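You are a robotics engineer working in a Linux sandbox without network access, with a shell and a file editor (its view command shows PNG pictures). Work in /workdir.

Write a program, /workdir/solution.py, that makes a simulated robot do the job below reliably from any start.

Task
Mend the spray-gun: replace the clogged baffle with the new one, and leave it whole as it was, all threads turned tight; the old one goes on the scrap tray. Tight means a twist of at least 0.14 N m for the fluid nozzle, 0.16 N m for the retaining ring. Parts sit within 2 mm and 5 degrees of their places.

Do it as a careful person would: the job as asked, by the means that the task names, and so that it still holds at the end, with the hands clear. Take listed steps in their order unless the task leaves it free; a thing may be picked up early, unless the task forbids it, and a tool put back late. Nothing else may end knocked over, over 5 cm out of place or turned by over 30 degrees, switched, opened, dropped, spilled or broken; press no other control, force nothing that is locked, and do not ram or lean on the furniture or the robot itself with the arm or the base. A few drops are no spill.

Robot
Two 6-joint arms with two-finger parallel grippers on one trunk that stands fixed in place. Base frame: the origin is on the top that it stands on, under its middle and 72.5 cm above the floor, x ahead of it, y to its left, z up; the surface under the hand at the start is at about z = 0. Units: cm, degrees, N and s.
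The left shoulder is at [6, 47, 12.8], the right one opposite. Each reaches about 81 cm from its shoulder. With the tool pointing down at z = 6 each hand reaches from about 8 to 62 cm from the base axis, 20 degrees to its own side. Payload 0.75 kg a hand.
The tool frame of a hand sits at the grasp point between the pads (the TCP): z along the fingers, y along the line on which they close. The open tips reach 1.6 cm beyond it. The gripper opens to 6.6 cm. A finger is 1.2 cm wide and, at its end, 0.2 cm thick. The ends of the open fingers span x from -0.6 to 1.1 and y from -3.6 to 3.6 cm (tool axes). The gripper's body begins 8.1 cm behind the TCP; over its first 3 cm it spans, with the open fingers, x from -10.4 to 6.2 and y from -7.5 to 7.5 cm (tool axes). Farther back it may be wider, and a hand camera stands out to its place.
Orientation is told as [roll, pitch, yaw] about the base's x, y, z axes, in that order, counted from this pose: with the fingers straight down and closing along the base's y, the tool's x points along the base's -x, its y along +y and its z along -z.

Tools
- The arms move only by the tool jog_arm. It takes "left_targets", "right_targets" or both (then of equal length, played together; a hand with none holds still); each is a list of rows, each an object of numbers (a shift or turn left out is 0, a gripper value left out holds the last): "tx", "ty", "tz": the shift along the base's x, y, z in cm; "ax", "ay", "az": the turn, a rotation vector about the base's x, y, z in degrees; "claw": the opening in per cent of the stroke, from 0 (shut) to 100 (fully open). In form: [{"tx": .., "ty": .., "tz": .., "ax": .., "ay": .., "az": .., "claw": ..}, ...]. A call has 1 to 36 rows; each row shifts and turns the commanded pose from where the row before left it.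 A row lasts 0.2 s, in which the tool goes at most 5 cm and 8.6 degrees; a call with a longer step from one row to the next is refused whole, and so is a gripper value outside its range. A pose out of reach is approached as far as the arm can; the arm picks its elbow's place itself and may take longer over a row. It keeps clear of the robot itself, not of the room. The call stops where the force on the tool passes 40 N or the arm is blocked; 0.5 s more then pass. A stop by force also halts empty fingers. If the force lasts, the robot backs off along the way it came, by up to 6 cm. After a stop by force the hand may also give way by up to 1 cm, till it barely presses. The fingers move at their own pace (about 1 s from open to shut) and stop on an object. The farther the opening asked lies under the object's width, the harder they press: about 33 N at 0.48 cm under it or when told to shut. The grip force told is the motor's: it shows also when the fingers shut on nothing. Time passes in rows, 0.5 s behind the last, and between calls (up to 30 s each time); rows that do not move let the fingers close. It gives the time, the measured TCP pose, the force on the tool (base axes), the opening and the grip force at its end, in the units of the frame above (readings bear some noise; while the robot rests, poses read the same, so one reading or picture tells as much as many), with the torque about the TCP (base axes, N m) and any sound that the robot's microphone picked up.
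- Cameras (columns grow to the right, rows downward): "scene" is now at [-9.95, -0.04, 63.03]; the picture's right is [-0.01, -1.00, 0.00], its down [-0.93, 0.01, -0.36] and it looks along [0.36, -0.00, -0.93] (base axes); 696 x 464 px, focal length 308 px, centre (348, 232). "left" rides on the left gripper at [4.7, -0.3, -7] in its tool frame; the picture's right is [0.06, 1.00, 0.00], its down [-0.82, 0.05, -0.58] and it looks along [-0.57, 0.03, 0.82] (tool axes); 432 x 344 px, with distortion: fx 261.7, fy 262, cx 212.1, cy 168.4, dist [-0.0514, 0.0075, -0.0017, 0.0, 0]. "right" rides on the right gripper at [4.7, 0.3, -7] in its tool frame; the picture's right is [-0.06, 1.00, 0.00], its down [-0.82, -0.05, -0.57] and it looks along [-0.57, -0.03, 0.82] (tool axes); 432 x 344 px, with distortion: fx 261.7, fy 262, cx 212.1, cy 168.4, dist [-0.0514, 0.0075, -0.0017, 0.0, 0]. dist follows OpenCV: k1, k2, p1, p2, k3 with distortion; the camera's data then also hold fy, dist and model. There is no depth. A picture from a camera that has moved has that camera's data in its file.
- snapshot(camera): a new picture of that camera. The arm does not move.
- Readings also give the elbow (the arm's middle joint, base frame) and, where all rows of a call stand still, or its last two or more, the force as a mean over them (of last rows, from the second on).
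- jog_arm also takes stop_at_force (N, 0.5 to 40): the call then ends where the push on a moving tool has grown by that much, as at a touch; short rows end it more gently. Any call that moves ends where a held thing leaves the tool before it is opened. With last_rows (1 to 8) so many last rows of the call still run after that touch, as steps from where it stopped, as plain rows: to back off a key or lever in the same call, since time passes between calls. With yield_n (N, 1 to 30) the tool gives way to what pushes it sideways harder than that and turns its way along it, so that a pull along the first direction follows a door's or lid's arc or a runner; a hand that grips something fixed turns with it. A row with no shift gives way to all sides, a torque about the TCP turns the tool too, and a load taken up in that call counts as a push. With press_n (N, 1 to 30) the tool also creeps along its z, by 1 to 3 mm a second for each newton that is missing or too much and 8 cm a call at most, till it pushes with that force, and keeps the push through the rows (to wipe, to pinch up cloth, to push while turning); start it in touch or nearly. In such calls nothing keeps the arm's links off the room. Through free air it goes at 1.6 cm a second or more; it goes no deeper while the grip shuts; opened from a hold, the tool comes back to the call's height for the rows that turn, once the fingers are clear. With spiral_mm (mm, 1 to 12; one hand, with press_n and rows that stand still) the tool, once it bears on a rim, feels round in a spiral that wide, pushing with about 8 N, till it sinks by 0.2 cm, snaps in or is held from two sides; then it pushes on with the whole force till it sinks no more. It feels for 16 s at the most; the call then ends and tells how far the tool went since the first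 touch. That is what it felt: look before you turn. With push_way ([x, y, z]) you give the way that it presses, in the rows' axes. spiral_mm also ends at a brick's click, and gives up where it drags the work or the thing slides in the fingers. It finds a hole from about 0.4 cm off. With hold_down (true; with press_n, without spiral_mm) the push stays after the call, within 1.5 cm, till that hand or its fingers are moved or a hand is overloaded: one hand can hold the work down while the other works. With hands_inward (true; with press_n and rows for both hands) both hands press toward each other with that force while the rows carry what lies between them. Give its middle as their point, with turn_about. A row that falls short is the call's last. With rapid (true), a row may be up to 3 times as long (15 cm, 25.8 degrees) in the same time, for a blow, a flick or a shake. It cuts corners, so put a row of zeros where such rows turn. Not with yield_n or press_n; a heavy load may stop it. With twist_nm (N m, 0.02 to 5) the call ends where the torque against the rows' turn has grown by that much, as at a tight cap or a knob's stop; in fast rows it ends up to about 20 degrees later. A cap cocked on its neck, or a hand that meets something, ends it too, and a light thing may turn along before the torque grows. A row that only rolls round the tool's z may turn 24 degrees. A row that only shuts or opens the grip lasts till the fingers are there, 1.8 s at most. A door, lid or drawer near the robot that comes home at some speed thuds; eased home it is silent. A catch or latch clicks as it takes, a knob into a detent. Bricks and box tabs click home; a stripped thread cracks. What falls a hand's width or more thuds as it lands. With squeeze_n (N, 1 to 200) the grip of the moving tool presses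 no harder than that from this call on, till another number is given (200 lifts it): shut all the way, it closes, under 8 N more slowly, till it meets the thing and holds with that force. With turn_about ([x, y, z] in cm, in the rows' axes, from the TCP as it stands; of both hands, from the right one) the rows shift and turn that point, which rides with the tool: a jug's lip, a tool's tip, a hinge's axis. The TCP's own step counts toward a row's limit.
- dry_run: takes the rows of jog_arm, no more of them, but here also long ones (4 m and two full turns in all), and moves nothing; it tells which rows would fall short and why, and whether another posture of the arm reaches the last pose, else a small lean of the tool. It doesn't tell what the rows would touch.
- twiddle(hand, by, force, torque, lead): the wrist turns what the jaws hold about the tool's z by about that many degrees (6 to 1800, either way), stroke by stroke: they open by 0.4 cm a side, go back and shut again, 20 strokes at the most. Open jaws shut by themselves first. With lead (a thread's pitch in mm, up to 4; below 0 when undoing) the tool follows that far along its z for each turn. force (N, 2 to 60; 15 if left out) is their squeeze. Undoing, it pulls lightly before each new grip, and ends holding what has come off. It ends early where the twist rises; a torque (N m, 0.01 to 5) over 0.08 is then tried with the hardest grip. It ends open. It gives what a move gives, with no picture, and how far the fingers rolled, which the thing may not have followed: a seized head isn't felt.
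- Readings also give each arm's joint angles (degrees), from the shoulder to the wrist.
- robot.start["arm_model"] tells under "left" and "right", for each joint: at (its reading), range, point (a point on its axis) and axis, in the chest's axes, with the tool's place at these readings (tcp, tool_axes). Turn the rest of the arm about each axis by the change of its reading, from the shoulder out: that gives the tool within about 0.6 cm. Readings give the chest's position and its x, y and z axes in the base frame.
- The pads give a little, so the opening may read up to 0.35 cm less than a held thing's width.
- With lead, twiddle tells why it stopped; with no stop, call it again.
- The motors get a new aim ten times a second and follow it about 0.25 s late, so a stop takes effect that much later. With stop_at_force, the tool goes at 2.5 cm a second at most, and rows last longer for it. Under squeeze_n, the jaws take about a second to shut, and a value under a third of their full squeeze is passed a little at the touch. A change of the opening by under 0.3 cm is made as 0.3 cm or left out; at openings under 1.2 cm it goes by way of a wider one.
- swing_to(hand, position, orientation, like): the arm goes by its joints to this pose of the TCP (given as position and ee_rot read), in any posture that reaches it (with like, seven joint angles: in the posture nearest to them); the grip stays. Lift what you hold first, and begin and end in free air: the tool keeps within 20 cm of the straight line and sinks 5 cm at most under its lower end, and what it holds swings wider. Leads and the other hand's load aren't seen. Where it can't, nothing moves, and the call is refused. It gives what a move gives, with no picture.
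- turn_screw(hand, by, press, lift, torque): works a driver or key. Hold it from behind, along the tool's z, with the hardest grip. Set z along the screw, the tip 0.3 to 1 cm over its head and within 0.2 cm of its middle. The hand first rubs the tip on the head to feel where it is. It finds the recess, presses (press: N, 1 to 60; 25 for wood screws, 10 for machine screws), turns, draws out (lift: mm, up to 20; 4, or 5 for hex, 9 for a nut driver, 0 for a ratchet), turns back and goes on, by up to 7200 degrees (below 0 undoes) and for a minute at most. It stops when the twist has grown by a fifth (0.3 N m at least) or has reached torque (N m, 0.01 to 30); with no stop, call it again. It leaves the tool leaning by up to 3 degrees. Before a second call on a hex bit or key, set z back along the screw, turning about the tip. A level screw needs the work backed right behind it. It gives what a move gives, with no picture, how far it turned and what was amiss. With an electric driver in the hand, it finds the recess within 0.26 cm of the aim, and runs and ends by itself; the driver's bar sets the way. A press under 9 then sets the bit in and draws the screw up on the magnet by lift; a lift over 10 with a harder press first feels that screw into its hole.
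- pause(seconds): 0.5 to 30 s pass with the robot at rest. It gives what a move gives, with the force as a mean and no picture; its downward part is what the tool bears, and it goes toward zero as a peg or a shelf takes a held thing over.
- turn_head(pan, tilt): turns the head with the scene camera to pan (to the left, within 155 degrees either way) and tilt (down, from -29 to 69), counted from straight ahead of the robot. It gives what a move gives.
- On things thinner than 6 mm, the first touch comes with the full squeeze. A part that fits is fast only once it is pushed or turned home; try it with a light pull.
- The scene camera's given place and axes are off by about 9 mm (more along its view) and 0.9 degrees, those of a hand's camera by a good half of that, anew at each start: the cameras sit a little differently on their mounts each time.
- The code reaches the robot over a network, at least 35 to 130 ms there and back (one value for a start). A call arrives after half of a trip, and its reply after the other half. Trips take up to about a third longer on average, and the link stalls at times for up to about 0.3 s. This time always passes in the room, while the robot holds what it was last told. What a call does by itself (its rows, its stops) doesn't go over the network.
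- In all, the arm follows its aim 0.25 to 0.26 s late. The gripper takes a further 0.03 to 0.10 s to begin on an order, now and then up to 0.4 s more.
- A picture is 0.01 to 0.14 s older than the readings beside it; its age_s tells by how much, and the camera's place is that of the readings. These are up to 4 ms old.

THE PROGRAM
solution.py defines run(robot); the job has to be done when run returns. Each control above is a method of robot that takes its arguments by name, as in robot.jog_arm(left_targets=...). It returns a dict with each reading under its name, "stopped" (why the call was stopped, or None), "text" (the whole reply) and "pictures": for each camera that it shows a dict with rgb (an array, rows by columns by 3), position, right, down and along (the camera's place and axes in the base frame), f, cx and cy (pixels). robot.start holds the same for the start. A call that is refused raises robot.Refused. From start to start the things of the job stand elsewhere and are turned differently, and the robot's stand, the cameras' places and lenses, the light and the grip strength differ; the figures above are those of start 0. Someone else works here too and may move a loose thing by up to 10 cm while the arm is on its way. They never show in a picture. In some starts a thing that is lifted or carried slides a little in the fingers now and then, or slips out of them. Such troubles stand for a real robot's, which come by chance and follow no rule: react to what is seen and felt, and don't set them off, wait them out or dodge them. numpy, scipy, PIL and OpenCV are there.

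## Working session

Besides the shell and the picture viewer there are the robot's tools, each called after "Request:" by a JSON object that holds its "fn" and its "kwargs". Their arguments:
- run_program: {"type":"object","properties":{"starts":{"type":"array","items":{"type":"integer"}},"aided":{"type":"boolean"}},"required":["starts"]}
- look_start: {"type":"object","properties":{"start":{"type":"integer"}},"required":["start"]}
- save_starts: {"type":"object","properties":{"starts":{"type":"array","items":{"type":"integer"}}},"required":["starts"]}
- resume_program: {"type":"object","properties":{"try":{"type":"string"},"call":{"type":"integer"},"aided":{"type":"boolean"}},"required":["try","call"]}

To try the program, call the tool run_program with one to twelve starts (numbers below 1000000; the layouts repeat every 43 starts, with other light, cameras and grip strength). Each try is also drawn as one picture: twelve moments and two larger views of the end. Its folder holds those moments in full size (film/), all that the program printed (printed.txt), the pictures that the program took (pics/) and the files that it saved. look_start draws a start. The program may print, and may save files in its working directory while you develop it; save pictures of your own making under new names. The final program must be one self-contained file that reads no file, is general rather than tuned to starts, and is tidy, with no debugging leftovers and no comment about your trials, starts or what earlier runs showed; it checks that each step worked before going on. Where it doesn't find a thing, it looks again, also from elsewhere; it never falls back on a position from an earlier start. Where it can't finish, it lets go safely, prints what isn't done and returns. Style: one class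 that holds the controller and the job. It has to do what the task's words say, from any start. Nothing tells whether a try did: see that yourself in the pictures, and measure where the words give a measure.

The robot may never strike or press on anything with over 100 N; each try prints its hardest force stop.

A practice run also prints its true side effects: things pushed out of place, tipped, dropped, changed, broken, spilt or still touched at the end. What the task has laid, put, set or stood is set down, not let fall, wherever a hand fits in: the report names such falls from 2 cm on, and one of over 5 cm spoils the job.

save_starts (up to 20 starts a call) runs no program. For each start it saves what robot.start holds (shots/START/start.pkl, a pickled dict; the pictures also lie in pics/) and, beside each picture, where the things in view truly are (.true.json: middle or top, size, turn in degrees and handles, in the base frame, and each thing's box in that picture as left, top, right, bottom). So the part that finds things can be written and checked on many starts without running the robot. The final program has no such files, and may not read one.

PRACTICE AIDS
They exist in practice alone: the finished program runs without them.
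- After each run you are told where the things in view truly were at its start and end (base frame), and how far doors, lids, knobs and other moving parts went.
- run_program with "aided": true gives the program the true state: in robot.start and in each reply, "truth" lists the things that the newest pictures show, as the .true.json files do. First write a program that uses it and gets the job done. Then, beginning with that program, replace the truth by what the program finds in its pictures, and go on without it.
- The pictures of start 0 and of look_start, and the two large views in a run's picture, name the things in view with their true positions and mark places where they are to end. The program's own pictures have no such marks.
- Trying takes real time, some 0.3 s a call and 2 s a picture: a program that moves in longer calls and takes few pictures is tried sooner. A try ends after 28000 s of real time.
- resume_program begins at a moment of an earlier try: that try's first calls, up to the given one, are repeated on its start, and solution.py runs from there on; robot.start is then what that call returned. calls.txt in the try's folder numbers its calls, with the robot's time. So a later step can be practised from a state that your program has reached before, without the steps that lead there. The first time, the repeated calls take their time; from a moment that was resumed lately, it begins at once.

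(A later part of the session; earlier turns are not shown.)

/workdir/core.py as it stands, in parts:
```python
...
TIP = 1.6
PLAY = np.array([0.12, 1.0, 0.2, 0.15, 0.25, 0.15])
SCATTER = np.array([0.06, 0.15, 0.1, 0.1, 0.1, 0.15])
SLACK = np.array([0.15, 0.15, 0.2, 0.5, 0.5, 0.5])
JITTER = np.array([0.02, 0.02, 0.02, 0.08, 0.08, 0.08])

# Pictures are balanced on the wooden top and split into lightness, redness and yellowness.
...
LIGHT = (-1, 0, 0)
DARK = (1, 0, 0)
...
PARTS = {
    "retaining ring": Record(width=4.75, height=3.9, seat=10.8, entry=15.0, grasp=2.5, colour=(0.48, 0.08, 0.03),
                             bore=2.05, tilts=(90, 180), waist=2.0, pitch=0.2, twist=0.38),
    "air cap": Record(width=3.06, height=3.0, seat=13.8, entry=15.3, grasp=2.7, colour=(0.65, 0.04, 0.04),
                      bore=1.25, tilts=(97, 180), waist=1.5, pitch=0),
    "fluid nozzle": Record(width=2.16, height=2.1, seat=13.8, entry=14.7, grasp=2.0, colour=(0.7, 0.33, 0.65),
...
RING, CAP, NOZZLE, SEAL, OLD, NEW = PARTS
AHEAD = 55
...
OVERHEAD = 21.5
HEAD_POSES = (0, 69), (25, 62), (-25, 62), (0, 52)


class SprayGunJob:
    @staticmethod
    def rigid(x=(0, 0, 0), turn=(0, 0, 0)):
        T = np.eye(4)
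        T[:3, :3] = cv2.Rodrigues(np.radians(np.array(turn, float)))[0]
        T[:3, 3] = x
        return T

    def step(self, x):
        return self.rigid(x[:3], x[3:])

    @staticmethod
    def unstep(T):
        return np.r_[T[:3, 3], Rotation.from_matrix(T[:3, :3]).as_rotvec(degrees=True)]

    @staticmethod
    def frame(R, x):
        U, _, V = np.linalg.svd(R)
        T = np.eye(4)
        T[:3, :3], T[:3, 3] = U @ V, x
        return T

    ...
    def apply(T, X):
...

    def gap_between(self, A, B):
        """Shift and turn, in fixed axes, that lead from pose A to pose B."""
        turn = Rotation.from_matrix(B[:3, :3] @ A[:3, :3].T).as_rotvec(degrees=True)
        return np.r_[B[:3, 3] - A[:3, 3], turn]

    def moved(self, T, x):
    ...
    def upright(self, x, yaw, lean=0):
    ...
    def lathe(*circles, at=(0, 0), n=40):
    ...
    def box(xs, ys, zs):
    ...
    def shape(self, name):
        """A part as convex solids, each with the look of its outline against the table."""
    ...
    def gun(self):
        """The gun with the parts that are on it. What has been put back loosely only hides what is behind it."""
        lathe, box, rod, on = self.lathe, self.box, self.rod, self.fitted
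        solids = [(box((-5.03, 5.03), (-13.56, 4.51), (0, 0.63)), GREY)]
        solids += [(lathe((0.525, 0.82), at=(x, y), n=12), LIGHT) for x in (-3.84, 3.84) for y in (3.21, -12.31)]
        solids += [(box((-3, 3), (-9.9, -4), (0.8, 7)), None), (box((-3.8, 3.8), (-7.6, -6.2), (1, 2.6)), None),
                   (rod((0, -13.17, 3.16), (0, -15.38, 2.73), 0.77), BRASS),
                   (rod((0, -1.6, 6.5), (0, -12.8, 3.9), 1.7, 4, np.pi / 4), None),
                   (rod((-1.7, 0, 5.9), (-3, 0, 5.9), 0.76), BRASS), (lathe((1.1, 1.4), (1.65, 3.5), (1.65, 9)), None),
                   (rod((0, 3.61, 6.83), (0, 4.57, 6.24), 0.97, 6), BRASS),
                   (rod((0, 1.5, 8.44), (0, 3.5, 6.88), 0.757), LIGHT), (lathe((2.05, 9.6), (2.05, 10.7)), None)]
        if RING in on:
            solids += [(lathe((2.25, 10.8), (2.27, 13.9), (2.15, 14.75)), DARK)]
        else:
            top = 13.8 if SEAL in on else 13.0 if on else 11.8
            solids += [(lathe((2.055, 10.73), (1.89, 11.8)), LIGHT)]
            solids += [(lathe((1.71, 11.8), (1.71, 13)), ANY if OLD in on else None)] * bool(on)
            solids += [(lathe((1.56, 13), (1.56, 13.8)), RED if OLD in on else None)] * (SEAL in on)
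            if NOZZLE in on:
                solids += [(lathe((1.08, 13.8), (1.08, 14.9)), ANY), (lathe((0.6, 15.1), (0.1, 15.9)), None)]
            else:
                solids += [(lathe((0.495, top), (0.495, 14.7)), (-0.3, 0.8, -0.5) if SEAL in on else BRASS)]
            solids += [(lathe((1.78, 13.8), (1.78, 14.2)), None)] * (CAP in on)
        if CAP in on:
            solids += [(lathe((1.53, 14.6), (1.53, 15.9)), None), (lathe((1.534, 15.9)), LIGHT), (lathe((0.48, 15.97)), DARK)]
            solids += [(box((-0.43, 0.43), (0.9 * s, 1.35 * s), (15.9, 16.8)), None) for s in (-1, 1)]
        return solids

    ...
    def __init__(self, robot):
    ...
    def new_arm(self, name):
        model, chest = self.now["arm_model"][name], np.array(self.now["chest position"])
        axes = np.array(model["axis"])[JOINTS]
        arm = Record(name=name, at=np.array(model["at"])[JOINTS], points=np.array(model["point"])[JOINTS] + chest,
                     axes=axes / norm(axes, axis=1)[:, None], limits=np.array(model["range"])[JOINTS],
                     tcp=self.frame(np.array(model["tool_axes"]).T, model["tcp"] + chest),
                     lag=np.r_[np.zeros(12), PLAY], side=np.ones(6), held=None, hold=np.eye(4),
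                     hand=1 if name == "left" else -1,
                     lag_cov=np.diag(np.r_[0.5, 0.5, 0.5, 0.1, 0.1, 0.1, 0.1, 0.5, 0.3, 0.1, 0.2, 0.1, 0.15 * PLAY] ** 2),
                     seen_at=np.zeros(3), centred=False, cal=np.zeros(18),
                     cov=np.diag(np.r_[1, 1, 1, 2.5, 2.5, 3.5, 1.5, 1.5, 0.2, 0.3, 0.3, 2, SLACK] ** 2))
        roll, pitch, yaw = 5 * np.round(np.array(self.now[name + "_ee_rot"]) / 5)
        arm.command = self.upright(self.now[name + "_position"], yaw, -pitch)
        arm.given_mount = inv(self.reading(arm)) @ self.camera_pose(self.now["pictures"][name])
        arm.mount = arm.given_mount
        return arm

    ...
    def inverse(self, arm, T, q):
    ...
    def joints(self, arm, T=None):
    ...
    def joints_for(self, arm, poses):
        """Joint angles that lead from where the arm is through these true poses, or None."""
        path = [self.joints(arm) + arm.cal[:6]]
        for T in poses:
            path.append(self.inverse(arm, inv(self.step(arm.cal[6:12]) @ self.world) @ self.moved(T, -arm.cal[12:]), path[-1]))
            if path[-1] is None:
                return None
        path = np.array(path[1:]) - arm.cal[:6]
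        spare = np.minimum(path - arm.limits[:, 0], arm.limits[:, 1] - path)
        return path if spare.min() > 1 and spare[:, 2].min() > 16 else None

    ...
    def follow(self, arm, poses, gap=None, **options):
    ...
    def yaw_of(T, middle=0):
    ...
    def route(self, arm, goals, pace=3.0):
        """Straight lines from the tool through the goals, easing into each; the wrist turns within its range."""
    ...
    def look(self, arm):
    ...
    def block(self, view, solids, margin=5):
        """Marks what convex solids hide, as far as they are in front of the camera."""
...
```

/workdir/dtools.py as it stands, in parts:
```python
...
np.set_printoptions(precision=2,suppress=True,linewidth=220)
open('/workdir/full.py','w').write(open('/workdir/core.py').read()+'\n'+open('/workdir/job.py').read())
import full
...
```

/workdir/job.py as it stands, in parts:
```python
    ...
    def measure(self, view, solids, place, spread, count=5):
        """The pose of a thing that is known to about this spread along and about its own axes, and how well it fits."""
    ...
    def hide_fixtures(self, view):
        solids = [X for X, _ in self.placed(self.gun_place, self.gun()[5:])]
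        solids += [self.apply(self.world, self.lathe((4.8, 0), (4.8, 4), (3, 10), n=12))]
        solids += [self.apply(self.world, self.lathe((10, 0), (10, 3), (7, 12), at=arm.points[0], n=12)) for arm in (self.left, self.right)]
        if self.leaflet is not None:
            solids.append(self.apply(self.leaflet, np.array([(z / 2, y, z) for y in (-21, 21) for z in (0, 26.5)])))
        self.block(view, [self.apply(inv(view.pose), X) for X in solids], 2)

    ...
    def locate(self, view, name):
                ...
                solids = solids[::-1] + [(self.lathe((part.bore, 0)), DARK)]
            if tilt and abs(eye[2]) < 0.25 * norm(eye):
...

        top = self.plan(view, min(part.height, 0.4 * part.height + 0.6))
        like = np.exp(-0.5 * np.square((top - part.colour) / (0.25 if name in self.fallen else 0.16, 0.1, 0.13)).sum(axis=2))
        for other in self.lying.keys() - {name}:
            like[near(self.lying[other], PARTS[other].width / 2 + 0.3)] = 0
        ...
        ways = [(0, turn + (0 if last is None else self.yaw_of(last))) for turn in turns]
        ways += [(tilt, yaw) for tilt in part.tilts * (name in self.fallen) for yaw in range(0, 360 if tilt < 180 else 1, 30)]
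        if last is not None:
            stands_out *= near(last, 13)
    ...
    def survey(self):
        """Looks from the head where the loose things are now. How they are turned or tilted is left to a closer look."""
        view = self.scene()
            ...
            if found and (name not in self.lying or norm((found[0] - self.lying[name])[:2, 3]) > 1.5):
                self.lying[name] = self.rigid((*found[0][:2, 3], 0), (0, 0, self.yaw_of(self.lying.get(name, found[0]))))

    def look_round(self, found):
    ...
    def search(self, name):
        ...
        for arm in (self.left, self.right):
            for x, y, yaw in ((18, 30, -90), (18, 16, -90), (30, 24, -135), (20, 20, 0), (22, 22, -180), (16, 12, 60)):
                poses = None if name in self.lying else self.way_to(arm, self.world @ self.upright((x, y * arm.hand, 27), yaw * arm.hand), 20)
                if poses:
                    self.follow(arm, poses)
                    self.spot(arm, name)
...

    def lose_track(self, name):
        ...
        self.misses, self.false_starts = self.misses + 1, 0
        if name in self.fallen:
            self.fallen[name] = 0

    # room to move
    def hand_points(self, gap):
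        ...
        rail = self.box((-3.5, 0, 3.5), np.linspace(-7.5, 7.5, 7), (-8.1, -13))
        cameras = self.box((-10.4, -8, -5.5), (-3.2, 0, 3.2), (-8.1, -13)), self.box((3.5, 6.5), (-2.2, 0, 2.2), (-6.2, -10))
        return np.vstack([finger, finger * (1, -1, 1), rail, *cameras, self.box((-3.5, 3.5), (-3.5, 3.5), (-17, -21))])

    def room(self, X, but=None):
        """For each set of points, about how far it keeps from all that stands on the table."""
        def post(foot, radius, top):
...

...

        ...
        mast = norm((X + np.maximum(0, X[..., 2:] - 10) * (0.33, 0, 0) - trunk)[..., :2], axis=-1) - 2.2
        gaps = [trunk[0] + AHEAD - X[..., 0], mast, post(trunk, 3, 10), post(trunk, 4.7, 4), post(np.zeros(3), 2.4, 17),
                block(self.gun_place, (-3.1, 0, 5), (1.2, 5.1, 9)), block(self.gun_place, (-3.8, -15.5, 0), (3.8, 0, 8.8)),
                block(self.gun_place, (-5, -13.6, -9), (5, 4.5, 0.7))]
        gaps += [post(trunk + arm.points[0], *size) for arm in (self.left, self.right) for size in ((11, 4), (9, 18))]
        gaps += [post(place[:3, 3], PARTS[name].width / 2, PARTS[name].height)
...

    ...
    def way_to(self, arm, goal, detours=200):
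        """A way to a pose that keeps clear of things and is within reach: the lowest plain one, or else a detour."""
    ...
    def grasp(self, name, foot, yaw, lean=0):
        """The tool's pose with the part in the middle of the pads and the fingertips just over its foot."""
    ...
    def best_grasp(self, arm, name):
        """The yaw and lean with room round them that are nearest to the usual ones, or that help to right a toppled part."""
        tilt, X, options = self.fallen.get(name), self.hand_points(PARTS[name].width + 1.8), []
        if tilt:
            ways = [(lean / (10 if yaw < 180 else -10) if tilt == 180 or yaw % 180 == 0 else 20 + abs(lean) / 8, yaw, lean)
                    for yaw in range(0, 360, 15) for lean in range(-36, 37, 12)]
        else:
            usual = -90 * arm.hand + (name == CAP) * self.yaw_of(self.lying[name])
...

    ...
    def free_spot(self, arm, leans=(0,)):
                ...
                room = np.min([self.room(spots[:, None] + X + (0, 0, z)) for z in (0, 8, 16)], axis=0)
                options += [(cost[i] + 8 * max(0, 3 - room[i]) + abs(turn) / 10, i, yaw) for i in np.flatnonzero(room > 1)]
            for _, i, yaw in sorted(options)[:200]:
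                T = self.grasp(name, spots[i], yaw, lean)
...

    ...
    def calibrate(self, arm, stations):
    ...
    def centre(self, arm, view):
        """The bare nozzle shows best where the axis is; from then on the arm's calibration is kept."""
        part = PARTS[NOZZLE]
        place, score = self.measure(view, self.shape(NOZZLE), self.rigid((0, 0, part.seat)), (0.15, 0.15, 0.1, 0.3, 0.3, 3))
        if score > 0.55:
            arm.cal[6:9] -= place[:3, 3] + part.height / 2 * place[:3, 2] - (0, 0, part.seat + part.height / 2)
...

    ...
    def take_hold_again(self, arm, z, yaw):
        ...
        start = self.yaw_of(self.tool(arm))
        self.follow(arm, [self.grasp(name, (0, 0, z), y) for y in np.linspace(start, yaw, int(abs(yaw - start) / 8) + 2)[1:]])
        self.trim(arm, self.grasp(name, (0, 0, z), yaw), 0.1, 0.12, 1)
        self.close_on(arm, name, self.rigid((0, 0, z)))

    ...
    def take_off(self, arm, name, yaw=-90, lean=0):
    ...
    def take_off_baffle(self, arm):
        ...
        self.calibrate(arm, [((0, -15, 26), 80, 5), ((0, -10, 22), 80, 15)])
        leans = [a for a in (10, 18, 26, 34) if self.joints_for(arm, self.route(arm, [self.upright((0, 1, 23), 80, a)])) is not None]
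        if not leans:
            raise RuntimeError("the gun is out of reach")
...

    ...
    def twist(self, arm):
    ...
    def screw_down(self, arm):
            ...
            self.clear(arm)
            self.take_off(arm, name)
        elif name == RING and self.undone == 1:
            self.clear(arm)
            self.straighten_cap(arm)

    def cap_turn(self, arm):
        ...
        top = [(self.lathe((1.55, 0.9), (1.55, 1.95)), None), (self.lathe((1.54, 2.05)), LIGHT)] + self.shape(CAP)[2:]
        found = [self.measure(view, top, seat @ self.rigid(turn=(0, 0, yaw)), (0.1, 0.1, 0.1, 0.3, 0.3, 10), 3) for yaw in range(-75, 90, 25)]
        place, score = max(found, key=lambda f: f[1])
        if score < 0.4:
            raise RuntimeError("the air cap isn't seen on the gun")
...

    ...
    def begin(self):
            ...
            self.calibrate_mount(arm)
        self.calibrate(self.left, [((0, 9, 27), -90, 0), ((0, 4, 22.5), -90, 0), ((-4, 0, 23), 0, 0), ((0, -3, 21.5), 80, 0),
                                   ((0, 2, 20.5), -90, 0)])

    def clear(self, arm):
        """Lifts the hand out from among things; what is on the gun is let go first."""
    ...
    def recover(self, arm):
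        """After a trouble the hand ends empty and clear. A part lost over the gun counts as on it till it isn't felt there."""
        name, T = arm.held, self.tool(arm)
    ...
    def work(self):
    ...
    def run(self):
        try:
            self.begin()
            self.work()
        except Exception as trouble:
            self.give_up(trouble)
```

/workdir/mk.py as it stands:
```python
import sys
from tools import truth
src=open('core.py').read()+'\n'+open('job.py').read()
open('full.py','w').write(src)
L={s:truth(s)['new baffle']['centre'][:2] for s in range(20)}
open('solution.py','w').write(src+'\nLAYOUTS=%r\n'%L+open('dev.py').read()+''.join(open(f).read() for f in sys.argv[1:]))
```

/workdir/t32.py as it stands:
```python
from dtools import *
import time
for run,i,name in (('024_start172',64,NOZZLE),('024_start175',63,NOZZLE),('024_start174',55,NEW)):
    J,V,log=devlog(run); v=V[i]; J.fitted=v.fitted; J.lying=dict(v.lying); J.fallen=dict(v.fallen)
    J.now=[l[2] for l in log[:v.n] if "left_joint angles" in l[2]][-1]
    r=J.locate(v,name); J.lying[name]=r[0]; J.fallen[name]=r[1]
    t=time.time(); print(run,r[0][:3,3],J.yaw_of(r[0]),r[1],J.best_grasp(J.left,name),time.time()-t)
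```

```bash
cd /workdir && python3 t26.py 026_start174 "ERROR" 10 6 "scene (retain|seal|fluid|new|clog)|locate .* retaining" | cut -c1-200 | tail -62
```

```text
 68 132.4 comes_free -> True p [-0. 0.03 14.47] zax [-0.05 0.17] yaw 79.9 gap 4.56 32.7
 71 136.8 hold 11 retaining ring [0.68, 0.68] in hand [0.14 0.01 2.51] ax [ 1.06 -0.5 ] gap 4.56 est [-0.03 -0.02 18.64] yaw 179.9 true [0. 0.1] 18.60 yaw -87.0 tilt 0
 71 136.8 > park
 72 136.8 free_spot -> (([-14., 7., 0.]), -90, 0) p [ 0. 0.1 21.15] zax [0.03 0.24] yaw 79.8 gap 4.56 33.1
 73 146.2 ! jog_arm {'heard': 'thud'}
 74 147.8 ! pause {'heard': 'thud, thud'}
 77 152.0 !! DROP retaining ring [-14.24 6.7 19.02] ['clogged baffle', 'seal ring', 'fluid nozzle', 'air cap'] 0.0 true [-51.1 109.1] -73.60 yaw 72.0 tilt 91
 77 152.0 !! ERROR the arm was stopped: the held thing left the tool
 79 154.5 let_go -> None p [-14.36 6.6 19.05] zax [-0.89 -0.04] yaw -90.6 gap 6.12 0.0
 79 154.5 > search retaining ring
 80 158.4 travel [11.72 33.09 30. ] -> None p [11.7 33.09 30.23] zax [ 0.75 -0.23] yaw -0.6 gap 6.12 0.1
 85 176.6 > take_off air cap
 86 180.6 travel [ 0. -0.22 20. ] 4.56 -> None p [ 0.3 -0.32 19.83] zax [-0.33 0.17] yaw -90.0 gap 4.52 0.0
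 87 180.6 sight 15 True [0.72] change [ 0.01 -0.07 0.1 0.13 0.1 -0.01] at [ 0.31 -0.38 19.93]
...
 445 740.7 locate 71 left air cap [0.66, 0.57, 0.57] (([ 9.88, 12.29, -0.27]), -3, 0) true [ 9.9 12.3] 0.00 yaw -93.0 tilt 0
 447 743.5 locate 72 left air cap [0.68, 0.59, 0.56] (([ 9.91, 12.21, -0.27]), -3, 0) true [ 9.9 12.3] 0.00 yaw -93.0 tilt 0
 448 747.2 sink_to [ 9.9 11.99 2.98] -> None p [ 9.91 12.05 3.01] zax [ 0.01 -0.04] yaw -93.2 gap 4.88 0.0
 449 747.2 locate 73 left air cap [0.64, 0.49, 0.47] (([ 9.96, 12.16, -0.27]), -4, 0) true [ 9.9 12.3] 0.00 yaw -93.0 tilt 0
 453 752.6 lower [ 9.94 11.94 2.43] -> False p [ 9.98 12. 2.38] zax [-0.07 0.17] yaw -93.2 gap 4.88 0.0
 455 754.6 close_on air cap [ 9.96 12.16 -0.27] False -> None p [ 9.99 11.98 2.39] zax [-0.07 0.07] yaw -93.3 gap 2.88 33.2
 457 756.5 hold 74 air cap [0.64, 0.64] in hand [0.16 0.03 2.62] ax [1.29 0.14] gap 2.88 est [ 9.94 12.32 4.68] yaw -3.8 true [ 9.9 12.4] 4.90 yaw -93.0 tilt 0
 458 758.9 > put_on
 459 761.6 ! jog_arm {'heard': 'thud'}
 463 767.0 !! DROP air cap [ 2. 2.14 21.24] ['new baffle', 'seal ring', 'fluid nozzle'] 0.0 true [28.2 14.4] -1.00 yaw -53.0 tilt 101
 463 767.0 !! ERROR the arm was stopped: the held thing left the tool
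 465 769.7 let_go -> None p [ 2.24 2.08 21.41] zax [0.04 1.02] yaw -90.3 gap 4.4 0.2
 465 769.7 > take_off air cap
 466 771.1 travel [ 0. -0.22 20. ] 4.56 -> None p [ 0.48 -0.45 20.16] zax [ 0.17 -0.19] yaw -89.1 gap 4.4 0.1
 469 774.3 sink_to [ 0. -0.22 16.65] -> None p [ 0.04 -0.17 16.63] zax [ 0.09 -0.11] yaw -90.3 gap 4.4 0.1
 473 778.7 ! jog_arm {'stopped': 'stopped in row 1 (left hand): the held thing left the tool; the commanded pose is now the measured one'}
 473 778.7 !! ERROR the arm was stopped: stopped in row 1 (left hand): the held thing left the tool; the commanded pose is now the measured one
 475 780.9 let_go -> None p [ 0.15 -0.44 17.6 ] zax [ 0.72 -2.58] yaw -89.6 gap 4.44 0.1
 476 782.5 > take_off air cap
 477 783.8 travel [ 0. -0.22 20. ] 4.56 -> None p [ 0.05 -0.17 20.25] zax [-0.03 -0.4 ] yaw -89.8 gap 4.44 0.1
 480 786.5 sink_to [ 0. -0.22 16.65] -> None p [ 0.07 -0.29 16.77] zax [-0.11 -0.01] yaw -90.1 gap 4.44 0.0
 486 792.2 let_go -> None p [-0.01 -0.15 16.25] zax [-0.41 0.19] yaw -89.7 gap 4.4 0.1
 486 792.2 !! ERROR the fingers didn't get the air cap
 487 794.2 > search air cap
 488 798.1 travel [11.72 33.09 30. ] -> None p [11.65 32.91 30.39] zax [0.15 0.19] yaw -0.2 gap 4.4 0.1
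 490 799.2 locate 77 scene air cap [0.49, 0.49, 0.47] (([-12.26, -4.78, -0.03]), 45, 0) true [28.2 14.4] -1.00 yaw -53.0 tilt 101
 492 816.2 locate 78 scene air cap [0.6, 0.52, 0.52] (([-11.21, -5.07, 0.01]), -98, 97) true [28.2 14.4] -1.00 yaw -53.0 tilt 101
 492 816.2 > pick_up air cap
 492 816.2 best_grasp air cap -> ((-90.36865119636553), 42) p [11.73 32.93 30.53] zax [0.25 0.09] yaw -0.1 gap 4.4 0.1
...
 499 874.8 locate 81 scene air cap [0.58, 0.5, 0.48] (([-10.43, -4.89, -0.01]), 84, 97) true [28.2 14.4] -1.00 yaw -53.0 tilt 101
 499 874.8 > pick_up air cap
 499 874.8 best_grasp air cap -> ((-81.32750554096083), 30) p [11.61 33.04 30.2 ] zax [ 0.45 -0.01] yaw 0.2 gap 4.8 0.0
 500 893.5 travel [-10.99 -0.76 9.96] 4.86 -> None p [-10.8 -0.38 9.69] zax [ 4.61 -28.04] yaw -81.3 gap 4.8 0.1
 501 893.5 locate 82 left air cap [0.59, 0.53, 0.46] None true [28.2 14.4] -1.00 yaw -53.0 tilt 101
 501 893.5 > search air cap
 502 914.8 travel [11.72 33.09 30. ] -> None p [11.83 32.79 30.18] zax [ 0.35 -0.31] yaw -0.3 gap 4.8 0.1
 504 915.9 locate 83 scene air cap [0.44, 0.35, 0.32] (([ -3.51, -46.28, -0.07]), 92, 97) true [28.2 14.4] -1.00 yaw -53.0 tilt 101
 506 930.7 locate 84 scene air cap [0.44, 0.38, 0.38] (([ -3.37, -46.29, -0.06]), 91, 97) true [28.2 14.4] -1.00 yaw -53.0 tilt 101
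 506 930.7 > pick_up air cap
 506 930.7 !! ERROR the air cap can't be reached
 506 930.7 > search air cap
 508 946.0 locate 85 scene air cap [0.45, 0.43, 0.41] (([-8.29, -7.17, -0.03]), 5, 0) true [28.2 14.4] -1.00 yaw -53.0 tilt 101
 510 961.4 locate 86 scene air cap [0.6, 0.56, 0.5] (([-7.25, -7.28, 0.03]), 3, 0) true [28.2 14.4] -1.00 yaw -53.0 tilt 101
 510 961.4 > pick_up air cap
 510 961.4 !! ERROR the air cap can't be reached
 510 961.4 > give_up the air cap can't be reached
```

```bash
cd /workdir && python3 - <<'E'
def rep(old,new):
    global s
    assert s.count(old)==1,(s.count(old),old)
    s=s.replace(old,new)
s=open('core.py').read()
rep("""            solids += [(lathe((1.53, 14.6), (1.53, 15.9)), None), (lathe((1.534, 15.9)), LIGHT), (lathe((0.48, 15.97)), DARK)]
""","""            solids += [(lathe((1.53, 14.6), (1.53, 15.9)), None), (lathe((1.534, 15.9)), LIGHT),
                       (lathe((0.48, 15.97)), DARK)]
""")
rep("""                     lag_cov=np.diag(np.r_[0.5, 0.5, 0.5, 0.1, 0.1, 0.1, 0.1, 0.5, 0.3, 0.1, 0.2, 0.1, 0.15 * PLAY] ** 2),
""","""                     lag_cov=np.diag(np.r_[[0.5] * 3, [0.1] * 3, SAG, 0.15 * PLAY] ** 2),
""")
rep("""PLAY = np.array([0.12, 1.0, 0.2, 0.15, 0.25, 0.15])
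SCATTER = np.array([0.06, 0.15, 0.1, 0.1, 0.1, 0.15])
SLACK = np.array([0.15, 0.15, 0.2, 0.5, 0.5, 0.5])
JITTER = np.array([0.02, 0.02, 0.02, 0.08, 0.08, 0.08])
""","""
# For each joint, in degrees: how far friction and weight hold it back, and how widely it settles.
PLAY = np.array([0.12, 1.0, 0.2, 0.15, 0.25, 0.15])
SAG = np.array([0.1, 0.5, 0.3, 0.1, 0.2, 0.1])
SCATTER = np.array([0.06, 0.15, 0.1, 0.1, 0.1, 0.15])

# How far the tool's true pose strays from its calibration: from place to place, and from picture to picture.
SLACK = np.array([0.15, 0.15, 0.2, 0.5, 0.5, 0.5])
JITTER = np.array([0.02, 0.02, 0.02, 0.08, 0.08, 0.08])
""")
rep("""        path = [self.joints(arm) + arm.cal[:6]]
        for T in poses:
            path.append(self.inverse(arm, inv(self.step(arm.cal[6:12]) @ self.world) @ self.moved(T, -arm.cal[12:]), path[-1]))
""","""        path, to_base = [self.joints(arm) + arm.cal[:6]], inv(self.step(arm.cal[6:12]) @ self.world)
        for T in poses:
            path.append(self.inverse(arm, to_base @ self.moved(T, -arm.cal[12:]), path[-1]))
""")
open('core.py','w').write(s)
s=open('job.py').read()
rep("""        solids += [self.apply(self.world, self.lathe((10, 0), (10, 3), (7, 12), at=arm.points[0], n=12)) for arm in (self.left, self.right)]
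""","""        solids += [self.apply(self.world, self.lathe((10, 0), (10, 3), (7, 12), at=arm.points[0], n=12))
                   for arm in (self.left, self.right)]
""")
rep("""        like = np.exp(-0.5 * np.square((top - part.colour) / (0.25 if name in self.fallen else 0.16, 0.1, 0.13)).sum(axis=2))
""","""        leeway = 0.25 if name in self.fallen else 0.16, 0.1, 0.13
        like = np.exp(-0.5 * np.square((top - part.colour) / leeway).sum(axis=2))
""")
rep("""        ways += [(tilt, yaw) for tilt in part.tilts * (name in self.fallen) for yaw in range(0, 360 if tilt < 180 else 1, 30)]
""","""        if name in self.fallen:
            ways += [(tilt, yaw) for tilt in part.tilts for yaw in range(0, 360 if tilt < 180 else 1, 30)]
""")
rep('''"""Looks from the head where the loose things are now. How they are turned or tilted is left to a closer look."""''',
    '''"""Looks from the head where the loose things are now. Their turn and tilt are left to a closer look."""''')
rep("""                self.lying[name] = self.rigid((*found[0][:2, 3], 0), (0, 0, self.yaw_of(self.lying.get(name, found[0]))))
""","""                yaw = self.yaw_of(self.lying.get(name, found[0]))
                self.lying[name] = self.rigid((*found[0][:2, 3], 0), (0, 0, yaw))
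""")
rep("""            for x, y, yaw in ((18, 30, -90), (18, 16, -90), (30, 24, -135), (20, 20, 0), (22, 22, -180), (16, 12, 60)):
                poses = None if name in self.lying else self.way_to(arm, self.world @ self.upright((x, y * arm.hand, 27), yaw * arm.hand), 20)
                if poses:
""","""            for x, y, yaw in LOOKOUTS:
                lookout = self.world @ self.upright((x, y * arm.hand, 27), yaw * arm.hand)
                poses = name not in self.lying and self.way_to(arm, lookout, 20)
                if poses:
""")
rep("""        cameras = self.box((-10.4, -8, -5.5), (-3.2, 0, 3.2), (-8.1, -13)), self.box((3.5, 6.5), (-2.2, 0, 2.2), (-6.2, -10))
        return np.vstack([finger, finger * (1, -1, 1), rail, *cameras, self.box((-3.5, 3.5), (-3.5, 3.5), (-17, -21))])
""","""        body = self.box((-10.4, -8, -5.5), (-3.2, 0, 3.2), (-8.1, -13))
        camera = self.box((3.5, 6.5), (-2.2, 0, 2.2), (-6.2, -10))
        wrist = self.box((-3.5, 3.5), (-3.5, 3.5), (-17, -21))
        return np.vstack([finger, finger * (1, -1, 1), rail, body, camera, wrist])
""")
rep("""        gaps = [trunk[0] + AHEAD - X[..., 0], mast, post(trunk, 3, 10), post(trunk, 4.7, 4), post(np.zeros(3), 2.4, 17),
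                block(self.gun_place, (-3.1, 0, 5), (1.2, 5.1, 9)), block(self.gun_place, (-3.8, -15.5, 0), (3.8, 0, 8.8)),
                block(self.gun_place, (-5, -13.6, -9), (5, 4.5, 0.7))]
""","""        gaps = [trunk[0] + AHEAD - X[..., 0], mast, post(trunk, 3, 10), post(trunk, 4.7, 4)]
        gaps += [post(np.zeros(3), 2.4, 17), block(self.gun_place, (-3.1, 0, 5), (1.2, 5.1, 9)),
                 block(self.gun_place, (-3.8, -15.5, 0), (3.8, 0, 8.8)),
                 block(self.gun_place, (-5, -13.6, -9), (5, 4.5, 0.7))]
""")
rep('''"""The yaw and lean with room round them that are nearest to the usual ones, or that help to right a toppled part."""''',
    '''"""Of the yaws and leans that have room: the nearest to the usual ones, or the best to right a toppled part."""''')
rep("""            ways = [(lean / (10 if yaw < 180 else -10) if tilt == 180 or yaw % 180 == 0 else 20 + abs(lean) / 8, yaw, lean)
                    for yaw in range(0, 360, 15) for lean in range(-36, 37, 12)]
""","""            ways = [(20 + abs(lean) / 8 if tilt < 180 and yaw % 180 else lean / (10 if yaw < 180 else -10), yaw, lean)
                    for yaw in range(0, 360, 15) for lean in range(-36, 37, 12)]
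""")
rep("""                options += [(cost[i] + 8 * max(0, 3 - room[i]) + abs(turn) / 10, i, yaw) for i in np.flatnonzero(room > 1)]
""","""                total = cost + 8 * np.maximum(0, 3 - room) + abs(turn) / 10
                options += [(total[i], i, yaw) for i in np.flatnonzero(room > 1)]
""")
rep("""        part = PARTS[NOZZLE]
        place, score = self.measure(view, self.shape(NOZZLE), self.rigid((0, 0, part.seat)), (0.15, 0.15, 0.1, 0.3, 0.3, 3))
""","""        part, spread = PARTS[NOZZLE], (0.15, 0.15, 0.1, 0.3, 0.3, 3)
        place, score = self.measure(view, self.shape(NOZZLE), self.rigid((0, 0, part.seat)), spread)
""")
rep("""        self.follow(arm, [self.grasp(name, (0, 0, z), y) for y in np.linspace(start, yaw, int(abs(yaw - start) / 8) + 2)[1:]])
""","""        yaws = np.linspace(start, yaw, int(abs(yaw - start) / 8) + 2)[1:]
        self.follow(arm, [self.grasp(name, (0, 0, z), y) for y in yaws])
""")
rep("""        leans = [a for a in (10, 18, 26, 34) if self.joints_for(arm, self.route(arm, [self.upright((0, 1, 23), 80, a)])) is not None]
""","""        leans = [lean for lean in (10, 18, 26, 34)
                 if self.joints_for(arm, self.route(arm, [self.upright((0, 1, 23), 80, lean)])) is not None]
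""")
rep("""        found = [self.measure(view, top, seat @ self.rigid(turn=(0, 0, yaw)), (0.1, 0.1, 0.1, 0.3, 0.3, 10), 3) for yaw in range(-75, 90, 25)]
""","""        found = [self.measure(view, top, seat @ self.rigid(turn=(0, 0, yaw)), (0.1, 0.1, 0.1, 0.3, 0.3, 10), 3)
                 for yaw in range(-75, 90, 25)]
""")
rep("""        self.calibrate(self.left, [((0, 9, 27), -90, 0), ((0, 4, 22.5), -90, 0), ((-4, 0, 23), 0, 0), ((0, -3, 21.5), 80, 0),
                                   ((0, 2, 20.5), -90, 0)])
""","""        self.calibrate(self.left, [((0, 9, 27), -90, 0), ((0, 4, 22.5), -90, 0), ((-4, 0, 23), 0, 0),
                                   ((0, -3, 21.5), 80, 0), ((0, 2, 20.5), -90, 0)])
""")
rep('''"""After a trouble the hand ends empty and clear. A part lost over the gun counts as on it till it isn't felt there."""''',
    '''"""Empties the hand and gets it clear. A part lost over the gun counts as on it till it isn't felt there."""''')
open('job.py','w').write(s)
s=open('core.py').read()
rep("""HEAD_POSES = (0, 69), (25, 62), (-25, 62), (0, 52)
""","""HEAD_POSES = (0, 69), (25, 62), (-25, 62), (0, 52)
LOOKOUTS = (18, 30, -90), (18, 16, -90), (30, 24, -135), (20, 20, 0), (22, 22, -180), (16, 12, 60)
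""")
rep("""class SprayGunJob:
    @staticmethod
    def rigid""","""class SprayGunJob:
    \"\"\"Strips the gun, scraps its clogged baffle and builds it up again with the new one.

    Poses are 4 x 4 matrices in a frame whose origin lies on the table under the gun's axis.

    fitted: the parts on the gun, from the bottom up. undone: by how many turns the top one is unscrewed.
    loose: whether that one has still to be tightened. turns: the turns that each thread took to come off.
    lying: the places of the parts on the table. fallen: the tilts of those that may not stand upright.
    vacant: places where a part was looked for in vain. misses, false_starts: failures at the present step.
    \"\"\"

    # geometry
    @staticmethod
    def rigid""")
open('core.py','w').write(s)
E
awk 'length>120{print FILENAME":"FNR": "length" "$0}' core.py job.py
cat > mkfinal.py <<'E'
src=open('core.py').read()+'\n'+open('job.py').read()+'\n\ndef run(robot):\n    SprayGunJob(robot).run()\n'
open('solution.py','w').write(src)
E
python3 mk.py x3.py; python3 -m pyflakes full.py 2>&1 | head; python3 t32.py; grep -n "def __init__" -B3 -A12 core.py; sed -n 1,14p job.py; tail -3 core.py
```

```text
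python3.13: No module named pyflakes
024_start172 [15.25 -0.34 -0.07] -98.52902629610792 90 (150, 24) 0.1747579574584961
024_start175 [-5.19  6.33 -0.23] -115.87776399740038 90 (60, 36) 0.17264413833618164
024_start174 [-8.73 19.08 -0.02] 179.47073279867652 90 (0, -36) 0.22743988037109375
192-        return [X, X * (1, -1, 1)]
193-
194-    # arms
195:    def __init__(self, robot):
196-        self.robot, self.now = robot, robot.start
197-        self.random = np.random.default_rng(0)
198-        self.world = np.eye(4)
199-        self.gun_place, self.scene_error = np.eye(4), np.eye(4)
200-        self.fitted, self.lying, self.fallen, self.vacant = [OLD, SEAL, NOZZLE, CAP, RING], {}, {}, []
201-        self.tray, self.leaflet = None, None
202-        self.undone, self.turns, self.loose = 0, {}, False
203-        self.misses, self.false_starts = 0, 0
204-        self.left, self.right = self.new_arm("left"), self.new_arm("right")
205-
206-    def new_arm(self, name):
207-        model, chest = self.now["arm_model"][name], np.array(self.now["chest position"])
    def calibrate_mount(self, arm):
        """Finds how the camera sits on the hand from the fingertips in its picture."""
        view = self.look(arm)
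        view.blocked[:] = 0
        tips = self.fingers(self.opening(arm), False)
        ends = [(np.vstack([X[3:] + (0, 0, 0.5), X[3:] - (0, 0, 1)]), None) for X in tips]
        x, score, _ = self.fit(view, [(X, DARK) for X in tips] + ends, inv(arm.given_mount), np.eye(6) * 0.5 ** 2, 10)
        if score > 0.8:
            arm.mount = inv(self.step(x)) @ arm.given_mount
        return score > 0.8

    def sight(self, arm, view, least=0.4):
        """Finds the gun in a hand's picture and improves that arm's calibration by it."""
        def pose_at(cal):
                results.append((x, score, information))
        return max(results, key=lambda r: r[1] - 0.003 * r[0] @ prior @ r[0])
```

```bash
cd /workdir && grep -h "heard" runs/02[0-6]*/log.txt | sed 's/.*heard//' | sort | uniq -c | sort -rn | head; cat t31.py; head -5 runs/026_start185/calls.txt | cut -c1-300; ls runs/026_start185; python3 - <<'E'
def rep(old,new):
    global s
    assert s.count(old)==1,(s.count(old),old)
    s=s.replace(old,new)
s=open('/workdir/core.py').read()
i=s.index("    def __init__(self, robot):"); j=s.index("    def new_arm(self, name):")
init=s[i:j]; s=s[:i]+s[j:]
rep("    # geometry\n", init+"    # geometry\n")
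open('/workdir/core.py','w').write(s)
s=open('/workdir/job.py').read()
rep("""            self.take_off(arm, name)
        elif name == RING and self.undone == 1:
""","""            self.take_off(arm, name)
        elif not self.loose:
            print("The %s is tight: the wrist reads %.2f N m." % (name, self.twist(arm)))
        elif name == RING and self.undone == 1:
""")
open('/workdir/job.py','w').write(s)
E
python3 - <<'E'
import ast,re
src=open('/workdir/core.py').read()+'\n'+open('/workdir/job.py').read()
t=ast.parse(src)
for n in ast.walk(t):
    if isinstance(n,ast.FunctionDef) and len(re.findall(r'\b'+n.name+r'\b',src))<2: print('unused',n.name)
    if isinstance(n,ast.FunctionDef):
        names=[x for x in ast.walk(n) if isinstance(x,ast.Name)]
        st={x.id for x in names if isinstance(x.ctx,ast.Store)}|{a.arg for a in n.args.args}
        ld={x.id for x in names if isinstance(x.ctx,ast.Load)}
        if st-ld-{'_'}: print(n.name,st-ld-{'_'})
for n in t.body:
    if isinstance(n,ast.Assign):
        for x in ast.walk(n.targets[0]):
            if isinstance(x,ast.Name) and len(re.findall(r'\b'+x.id+r'\b',src))<2: print('unused const',x.id)
E
```

```text
     65 ': 'thud'}
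      9 ': 'thud, thud'}
import pickle,sys,glob,re,numpy as np
for f in sorted(sum((glob.glob('runs/%s*/log.txt'%p) for p in sys.argv[1:]),[])):
    L=[l for l in open(f,errors='ignore')]
    out=[]; cur=[]
    for l in L:
        m=re.search(r' turn (\S+) (\S+) (\S+) -> .* yaw (\S+) .*Tz (\S+)',l)
        if m and float(m[2])<float(m[1]): cur.append((float(m[2]),float(m[4]),float(m[5])))
        m=re.search(r'placed (fluid nozzle|retaining ring) False (\S+) true (\[.*?\]) (\S+) yaw (\S+)',l) or re.search(r'placed (fluid nozzle|retaining ring) False (\S+) true()()()',l)
        if m:
            out.append('%s und %s z %s free %.2f..%.2f last %s'%(m[1][:5],m[2],m[4],min(c[2] for c in cur[:5]),max(c[2] for c in cur[:5]),' '.join('%.2f'%c[2] for c in cur[-7:]))); cur=[]
    print(f[5:17],' | '.join(out))
1 3.2 s jog_arm
2 6.2 s jog_arm
3 7.5 s turn_head
4 7.6 s snapshot
5 9.4 s turn_head
calls.txt
dev.pkl
film
film.png
log.txt
pics
printed.txt
solution.py
unused __init__
gap_between {'self'}
new_arm {'roll'}
unused run
```

```bash
cd /workdir && python3 - <<'E'
def rep(old,new):
    global s
    assert s.count(old)==1,(s.count(old),old)
    s=s.replace(old,new)
s=open('/workdir/core.py').read()
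rep("    def gap_between(self, A, B):","    @staticmethod\n    def gap_between(A, B):")
rep("roll, pitch, yaw = 5 *","_, pitch, yaw = 5 *")
open('/workdir/core.py','w').write(s)
E
python3 t31.py 020 021 022 024 026 | cut -c1-220
```

```text
020_start20/ fluid und 19 z 13.80 free 0.01..0.06 last 0.02 0.04 0.02 0.19 0.37 0.42 0.51 | retai und -8 z 10.80 free 0.04..0.07 last 0.18 0.30 0.30 0.32 0.33 0.35 0.72
020_start21/ fluid und 0 z 13.80 free -0.01..0.04 last 0.04 0.03 0.10 0.29 0.37 0.42 0.40 | retai und -21 z 10.80 free -0.01..0.06 last 0.17 0.24 0.26 0.34 0.31 0.31 0.73
020_start22/ fluid und 3 z 13.80 free -0.04..0.10 last 0.07 0.05 0.02 0.06 0.30 0.38 0.42 | retai und -8 z 10.80 free 0.04..0.07 last 0.18 0.27 0.27 0.36 0.34 0.33 0.73
020_start23/ fluid und 16 z 13.80 free 0.05..0.06 last 0.05 0.06 0.06 0.28 0.32 0.38 0.45 | retai und -8 z 10.80 free 0.00..0.06 last 0.19 0.28 0.28 0.30 0.30 0.32 0.63
020_start24/ fluid und -19 z 13.80 free -0.01..0.06 last 0.01 0.03 0.04 0.03 0.10 0.31 0.40 | retai und -21 z 10.80 free 0.01..0.05 last 0.15 0.25 0.26 0.31 0.27 0.33 0.57
020_start25/ fluid und 0 z 13.80 free 0.01..0.06 last 0.04 0.03 0.06 0.27 0.38 0.40 0.46 | retai und -8 z 10.80 free 0.04..0.09 last 0.17 0.23 0.32 0.33 0.31 0.37 0.70
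020_start26/ fluid und 19 z 13.80 free 0.02..0.06 last 0.02 0.10 0.10 0.00 0.29 0.32 0.39
020_start27/ fluid und 0 z 13.80 free 0.02..0.09 last 0.03 0.04 0.10 0.29 0.38 0.41 0.46 | retai und -8 z 10.80 free 0.04..0.08 last 0.13 0.29 0.32 0.31 0.36 0.29 0.75
020_start28/ fluid und 14 z 13.80 free 0.02..0.06 last 0.06 0.02 0.23 0.38 0.36 0.42 0.45 | retai und -8 z 10.80 free 0.04..0.07 last 0.23 0.26 0.26 0.26 0.36 0.32 0.72
020_start29/ fluid und 5 z 13.80 free -0.02..0.03 last 0.05 -0.01 0.02 0.03 0.06 0.33 0.40 | retai und -21 z 10.80 free -0.02..0.06 last 0.18 0.25 0.29 0.30 0.26 0.32 0.76
020_start30/ fluid und -11 z 13.80 free 0.02..0.05 last 0.26 0.27 0.32 0.41 0.28 0.42 0.42 | retai und -21 z 10.80 free 0.03..0.07 last 0.19 0.23 0.29 0.33 0.29 0.35 0.70
021_start106 
021_start107 fluid und 16 z 13.80 free 0.01..0.06 last 0.02 0.04 0.02 0.32 0.33 0.40 0.46
021_start108 
021_start109 fluid und 14 z 13.80 free 0.00..0.07 last 0.05 0.07 0.26 0.31 0.38 0.44 0.52 | retai und -8 z 10.80 free 0.04..0.07 last 0.16 0.31 0.33 0.31 0.33 0.33 0.75
021_start110 fluid und 3 z 13.80 free -0.01..0.05 last 0.02 0.02 0.03 0.05 0.30 0.36 0.48 | retai und -31 z 10.80 free -0.01..0.06 last 0.26 0.32 0.33 0.33 0.28 0.32 0.65
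021_start111 
021_start112 fluid und 16 z 13.80 free 0.02..0.06 last 0.02 0.02 0.06 0.23 0.31 0.37 0.45 | retai und -21 z 10.80 free 0.02..0.10 last 0.14 0.26 0.29 0.36 0.36 0.38 0.54
021_start113 fluid und 14 z 13.80 free -0.02..0.05 last 0.07 0.04 0.27 0.32 0.37 0.39 0.48 | retai und -8 z 10.80 free 0.05..0.07 last 0.19 0.27 0.32 0.36 0.36 0.33 0.61
021_start114 
021_start115 fluid und 14 z 13.80 free -0.03..0.05 last 0.03 0.03 0.23 0.28 0.36 0.38 0.50 | retai und -8 z 10.80 free -0.05..0.07 last 0.19 0.21 0.25 0.31 0.30 0.34 0.66
021_start116 fluid und -55 z 13.80 free 0.02..0.06 last 0.21 0.22 0.17 0.11 0.12 0.37 0.40 | retai und -18 z 10.80 free 0.02..0.07 last 0.15 0.23 0.33 0.35 0.35 0.36 0.99
021_start129 fluid und 0 z 13.80 free -0.01..0.06 last 0.02 0.03 0.03 0.27 0.36 0.39 0.47 | retai und -29 z 10.80 free 0.03..0.11 last 0.17 0.23 0.35 0.36 0.36 0.33 0.57
022_start130 fluid und 16 z 13.80 free 0.02..0.06 last 0.07 0.05 0.04 0.28 0.36 0.32 0.40 | retai und -23 z 10.80 free 0.02..0.07 last 0.25 0.29 0.27 0.34 0.32 0.31 0.48
022_start131 fluid und 0 z 13.80 free -0.02..0.06 last 0.04 0.03 0.07 0.30 0.39 0.40 0.47 | retai und -21 z 10.80 free 0.01..0.11 last 0.23 0.28 0.34 0.33 0.33 0.38 0.72
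022_start132 fluid und 14 z 13.80 free 0.02..0.09 last 0.07 0.03 0.31 0.33 0.37 0.41 0.50 | retai und -18 z 10.80 free 0.04..0.08 last 0.10 0.21 0.31 0.33 0.30 0.37 0.53
022_start133 fluid und 11 z 13.80 free 0.02..0.07 last 0.05 0.05 0.04 0.26 0.34 0.47 0.41 | retai und -23 z 10.80 free 0.05..0.08 last 0.28 0.34 0.32 0.36 0.38 0.37 0.69
022_start134 
022_start135 
022_start136 fluid und -16 z 13.80 free 0.05..0.05 last 0.07 0.03 0.05 0.01 0.11 0.34 0.49 | retai und -8 z 10.80 free 0.06..0.09 last 0.24 0.19 0.26 0.28 0.29 0.33 0.57
022_start137 fluid und 3 z 13.80 free 0.02..0.05 last 0.06 0.05 0.07 0.02 0.31 0.33 0.39 | retai und -29 z 10.80 free 0.01..0.07 last 0.14 0.31 0.27 0.35 0.33 0.33 0.51
022_start138 fluid und 0 z 13.80 free 0.02..0.05 last -0.02 0.06 0.03 0.31 0.34 0.43 0.47 | retai und -8 z 10.80 free 0.04..0.11 last 0.17 0.24 0.31 0.35 0.33 0.29 0.80
022_start139 fluid und -16 z 13.80 free -0.02..0.04 last 0.07 0.02 0.10 0.32 0.39 0.42 0.49 | retai und -18 z 10.80 free 0.00..0.08 last 0.09 0.23 0.28 0.31 0.32 0.37 0.48
022_start140 fluid und 14 z 13.80 free 0.03..0.05 last -0.02 0.02 0.24 0.28 0.39 0.46 0.47 | retai und -18 z 10.80 free 0.02..0.10 last 0.11 0.22 0.31 0.38 0.38 0.35 0.78
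022_start141 fluid und 13 z 13.80 free -0.01..0.07 last 0.06 0.05 0.05 0.02 0.19 0.38 0.50 | retai und -31 z 10.80 free 0.01..0.06 last 0.27 0.28 0.30 0.36 0.32 0.34 0.96
024_start154 fluid und -29 z 13.80 free 0.02..0.05 last 0.04 0.22 0.10 -0.04 0.32 0.36 0.40 | retai und -8 z 10.80 free 0.04..0.07 last 0.15 0.22 0.29 0.26 0.34 0.31 0.39
024_start155 fluid und 19 z 13.80 free 0.02..0.05 last 0.03 0.03 0.08 0.06 0.31 0.32 0.41 | retai und -11 z 10.80 free 0.02..0.06 last 0.20 0.24 0.22 0.26 0.28 0.29 0.55
024_start156 fluid und 0 z 13.80 free 0.00..0.05 last -0.02 0.05 0.03 0.34 0.34 0.43 0.43 | retai und -23 z 10.80 free 0.03..0.09 last 0.24 0.30 0.35 0.36 0.35 0.34 0.66
024_start157 fluid und -16 z 13.80 free 0.01..0.06 last 0.04 0.08 0.02 0.25 0.34 0.41 0.45 | retai und -21 z 10.80 free 0.01..0.08 last 0.20 0.28 0.31 0.36 0.33 0.39 0.78
024_start158 fluid und 3 z 13.80 free -0.01..0.04 last 0.06 0.07 0.03 0.06 0.25 0.32 0.43 | retai und 0 z 10.80 free -0.02..0.08 last 0.15 0.19 0.27 0.28 0.31 0.29 0.45
024_start159 fluid und 3 z 13.80 free 0.02..0.06 last 0.01 0.03 0.02 0.07 0.28 0.38 0.42
024_start172 
024_start173 fluid und 0 z 13.80 free 0.02..0.05 last 0.05 0.05 0.08 0.30 0.35 0.40 0.44 | retai und -23 z 10.80 free 0.04..0.08 last 0.22 0.28 0.32 0.29 0.31 0.33 0.57
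024_start174 
024_start175 
024_start176 
024_start177 fluid und -70 z 13.80 free 0.00..0.08 last 0.37 0.33 0.34 0.33 0.29 0.20 0.50 | retai und -8 z 10.80 free 0.02..0.09 last 0.17 0.27 0.28 0.30 0.32 0.31 0.71
026_start172 
026_start174 fluid und 16 z 13.80 free 0.01..0.07 last 0.00 0.00 0.01 0.33 0.38 0.40 0.44
026_start175 fluid und 3 z 13.80 free 0.01..0.06 last 0.06 0.02 0.03 0.03 0.29 0.33 0.40
026_start178 fluid und 3 z 13.80 free 0.02..0.10 last 0.00 0.00 0.03 0.08 0.32 0.33 0.38 | retai und -26 z 10.80 free 0.02..0.06 last 0.26 0.31 0.30 0.33 0.32 0.32 0.67
026_start179 fluid und 0 z 13.80 free 0.01..0.06 last 0.00 0.06 0.05 0.32 0.29 0.35 0.45 | retai und -8 z 10.80 free 0.05..0.09 last 0.22 0.29 0.31 0.34 0.37 0.38 0.67
026_start180 fluid und 16 z 13.80 free 0.03..0.07 last 0.05 0.01 0.08 0.31 0.36 0.36 0.47 | retai und -8 z 10.80 free 0.01..0.06 last 0.17 0.26 0.30 0.30 0.30 0.34 0.67
026_start181 fluid und 0 z 13.80 free -0.01..0.04 last 0.04 0.01 0.03 0.30 0.39 0.42 0.47 | retai und -21 z 10.80 free 0.02..0.06 last 0.18 0.24 0.32 0.32 0.35 0.31 0.73
026_start182 
026_start183 fluid und 16 z 13.80 free 0.04..0.07 last 0.03 0.00 0.06 0.26 0.33 0.36 0.41 | retai und -8 z 10.80 free 0.05..0.08 last 0.17 0.27 0.33 0.28 0.31 0.29 0.68
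026_start184 fluid und 14 z 13.80 free -0.03..0.09 last 0.04 0.01 0.31 0.33 0.36 0.43 0.47 | retai und -16 z 10.80 free -0.01..0.03 last -0.01 0.11 0.20 0.31 0.31 0.30 0.72
026_start185 fluid und 0 z 13.80 free 0.04..0.08 last 0.02 0.04 0.08 0.36 0.38 0.42 0.49 | retai und -16 z 10.80 free 0.00..0.06 last 0.06 0.14 0.22 0.31 0.35 0.35 0.48
026_start186 fluid und 16 z 13.80 free -0.02..0.06 last 0.04 0.04 0.03 0.25 0.36 0.42 0.47 | retai und -8 z 10.80 free 0.04..0.06 last 0.16 0.30 0.30 0.34 0.33 0.36 1.07
```

```bash
cd /workdir && python3 - <<'E'
s=open('/workdir/job.py').read()
old="""            self.begin()
            self.work()
"""
assert old in s
s=s.replace(old,old+"""            print("The gun is whole again, and the clogged baffle lies on the scrap tray.")
""")
open('/workdir/job.py','w').write(s)
E
python3 mkfinal.py && python3 -c "import solution" && wc -l solution.py && tail -30 solution.py
```

```text
1398 solution.py
                for arm in (self.left, self.right):
                    with suppress(RuntimeError, self.robot.Refused):
                        self.recover(arm)
        raise RuntimeError("the work doesn't get on")

    def give_up(self, trouble):
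        print("Giving up: %s." % trouble)
        for arm in (self.left, self.right):
            for action in (self.recover, self.retire):
                with suppress(RuntimeError, self.robot.Refused):
                    action(arm)
        if not self.scrapped():
            print("Not done: the clogged baffle isn't on the scrap tray.")
        for name in (NEW, SEAL, NOZZLE, CAP, RING):
            if name not in self.fitted:
                print("Not done: the %s isn't on the gun." % name)
        if self.fitted and (self.loose or self.undone > 0.4):
            print("Not done: the %s isn't tight." % self.fitted[-1])

    def run(self):
        try:
            self.begin()
            self.work()
            print("The gun is whole again, and the clogged baffle lies on the scrap tray.")
        except Exception as trouble:
            self.give_up(trouble)


def run(robot):
    SprayGunJob(robot).run()
```

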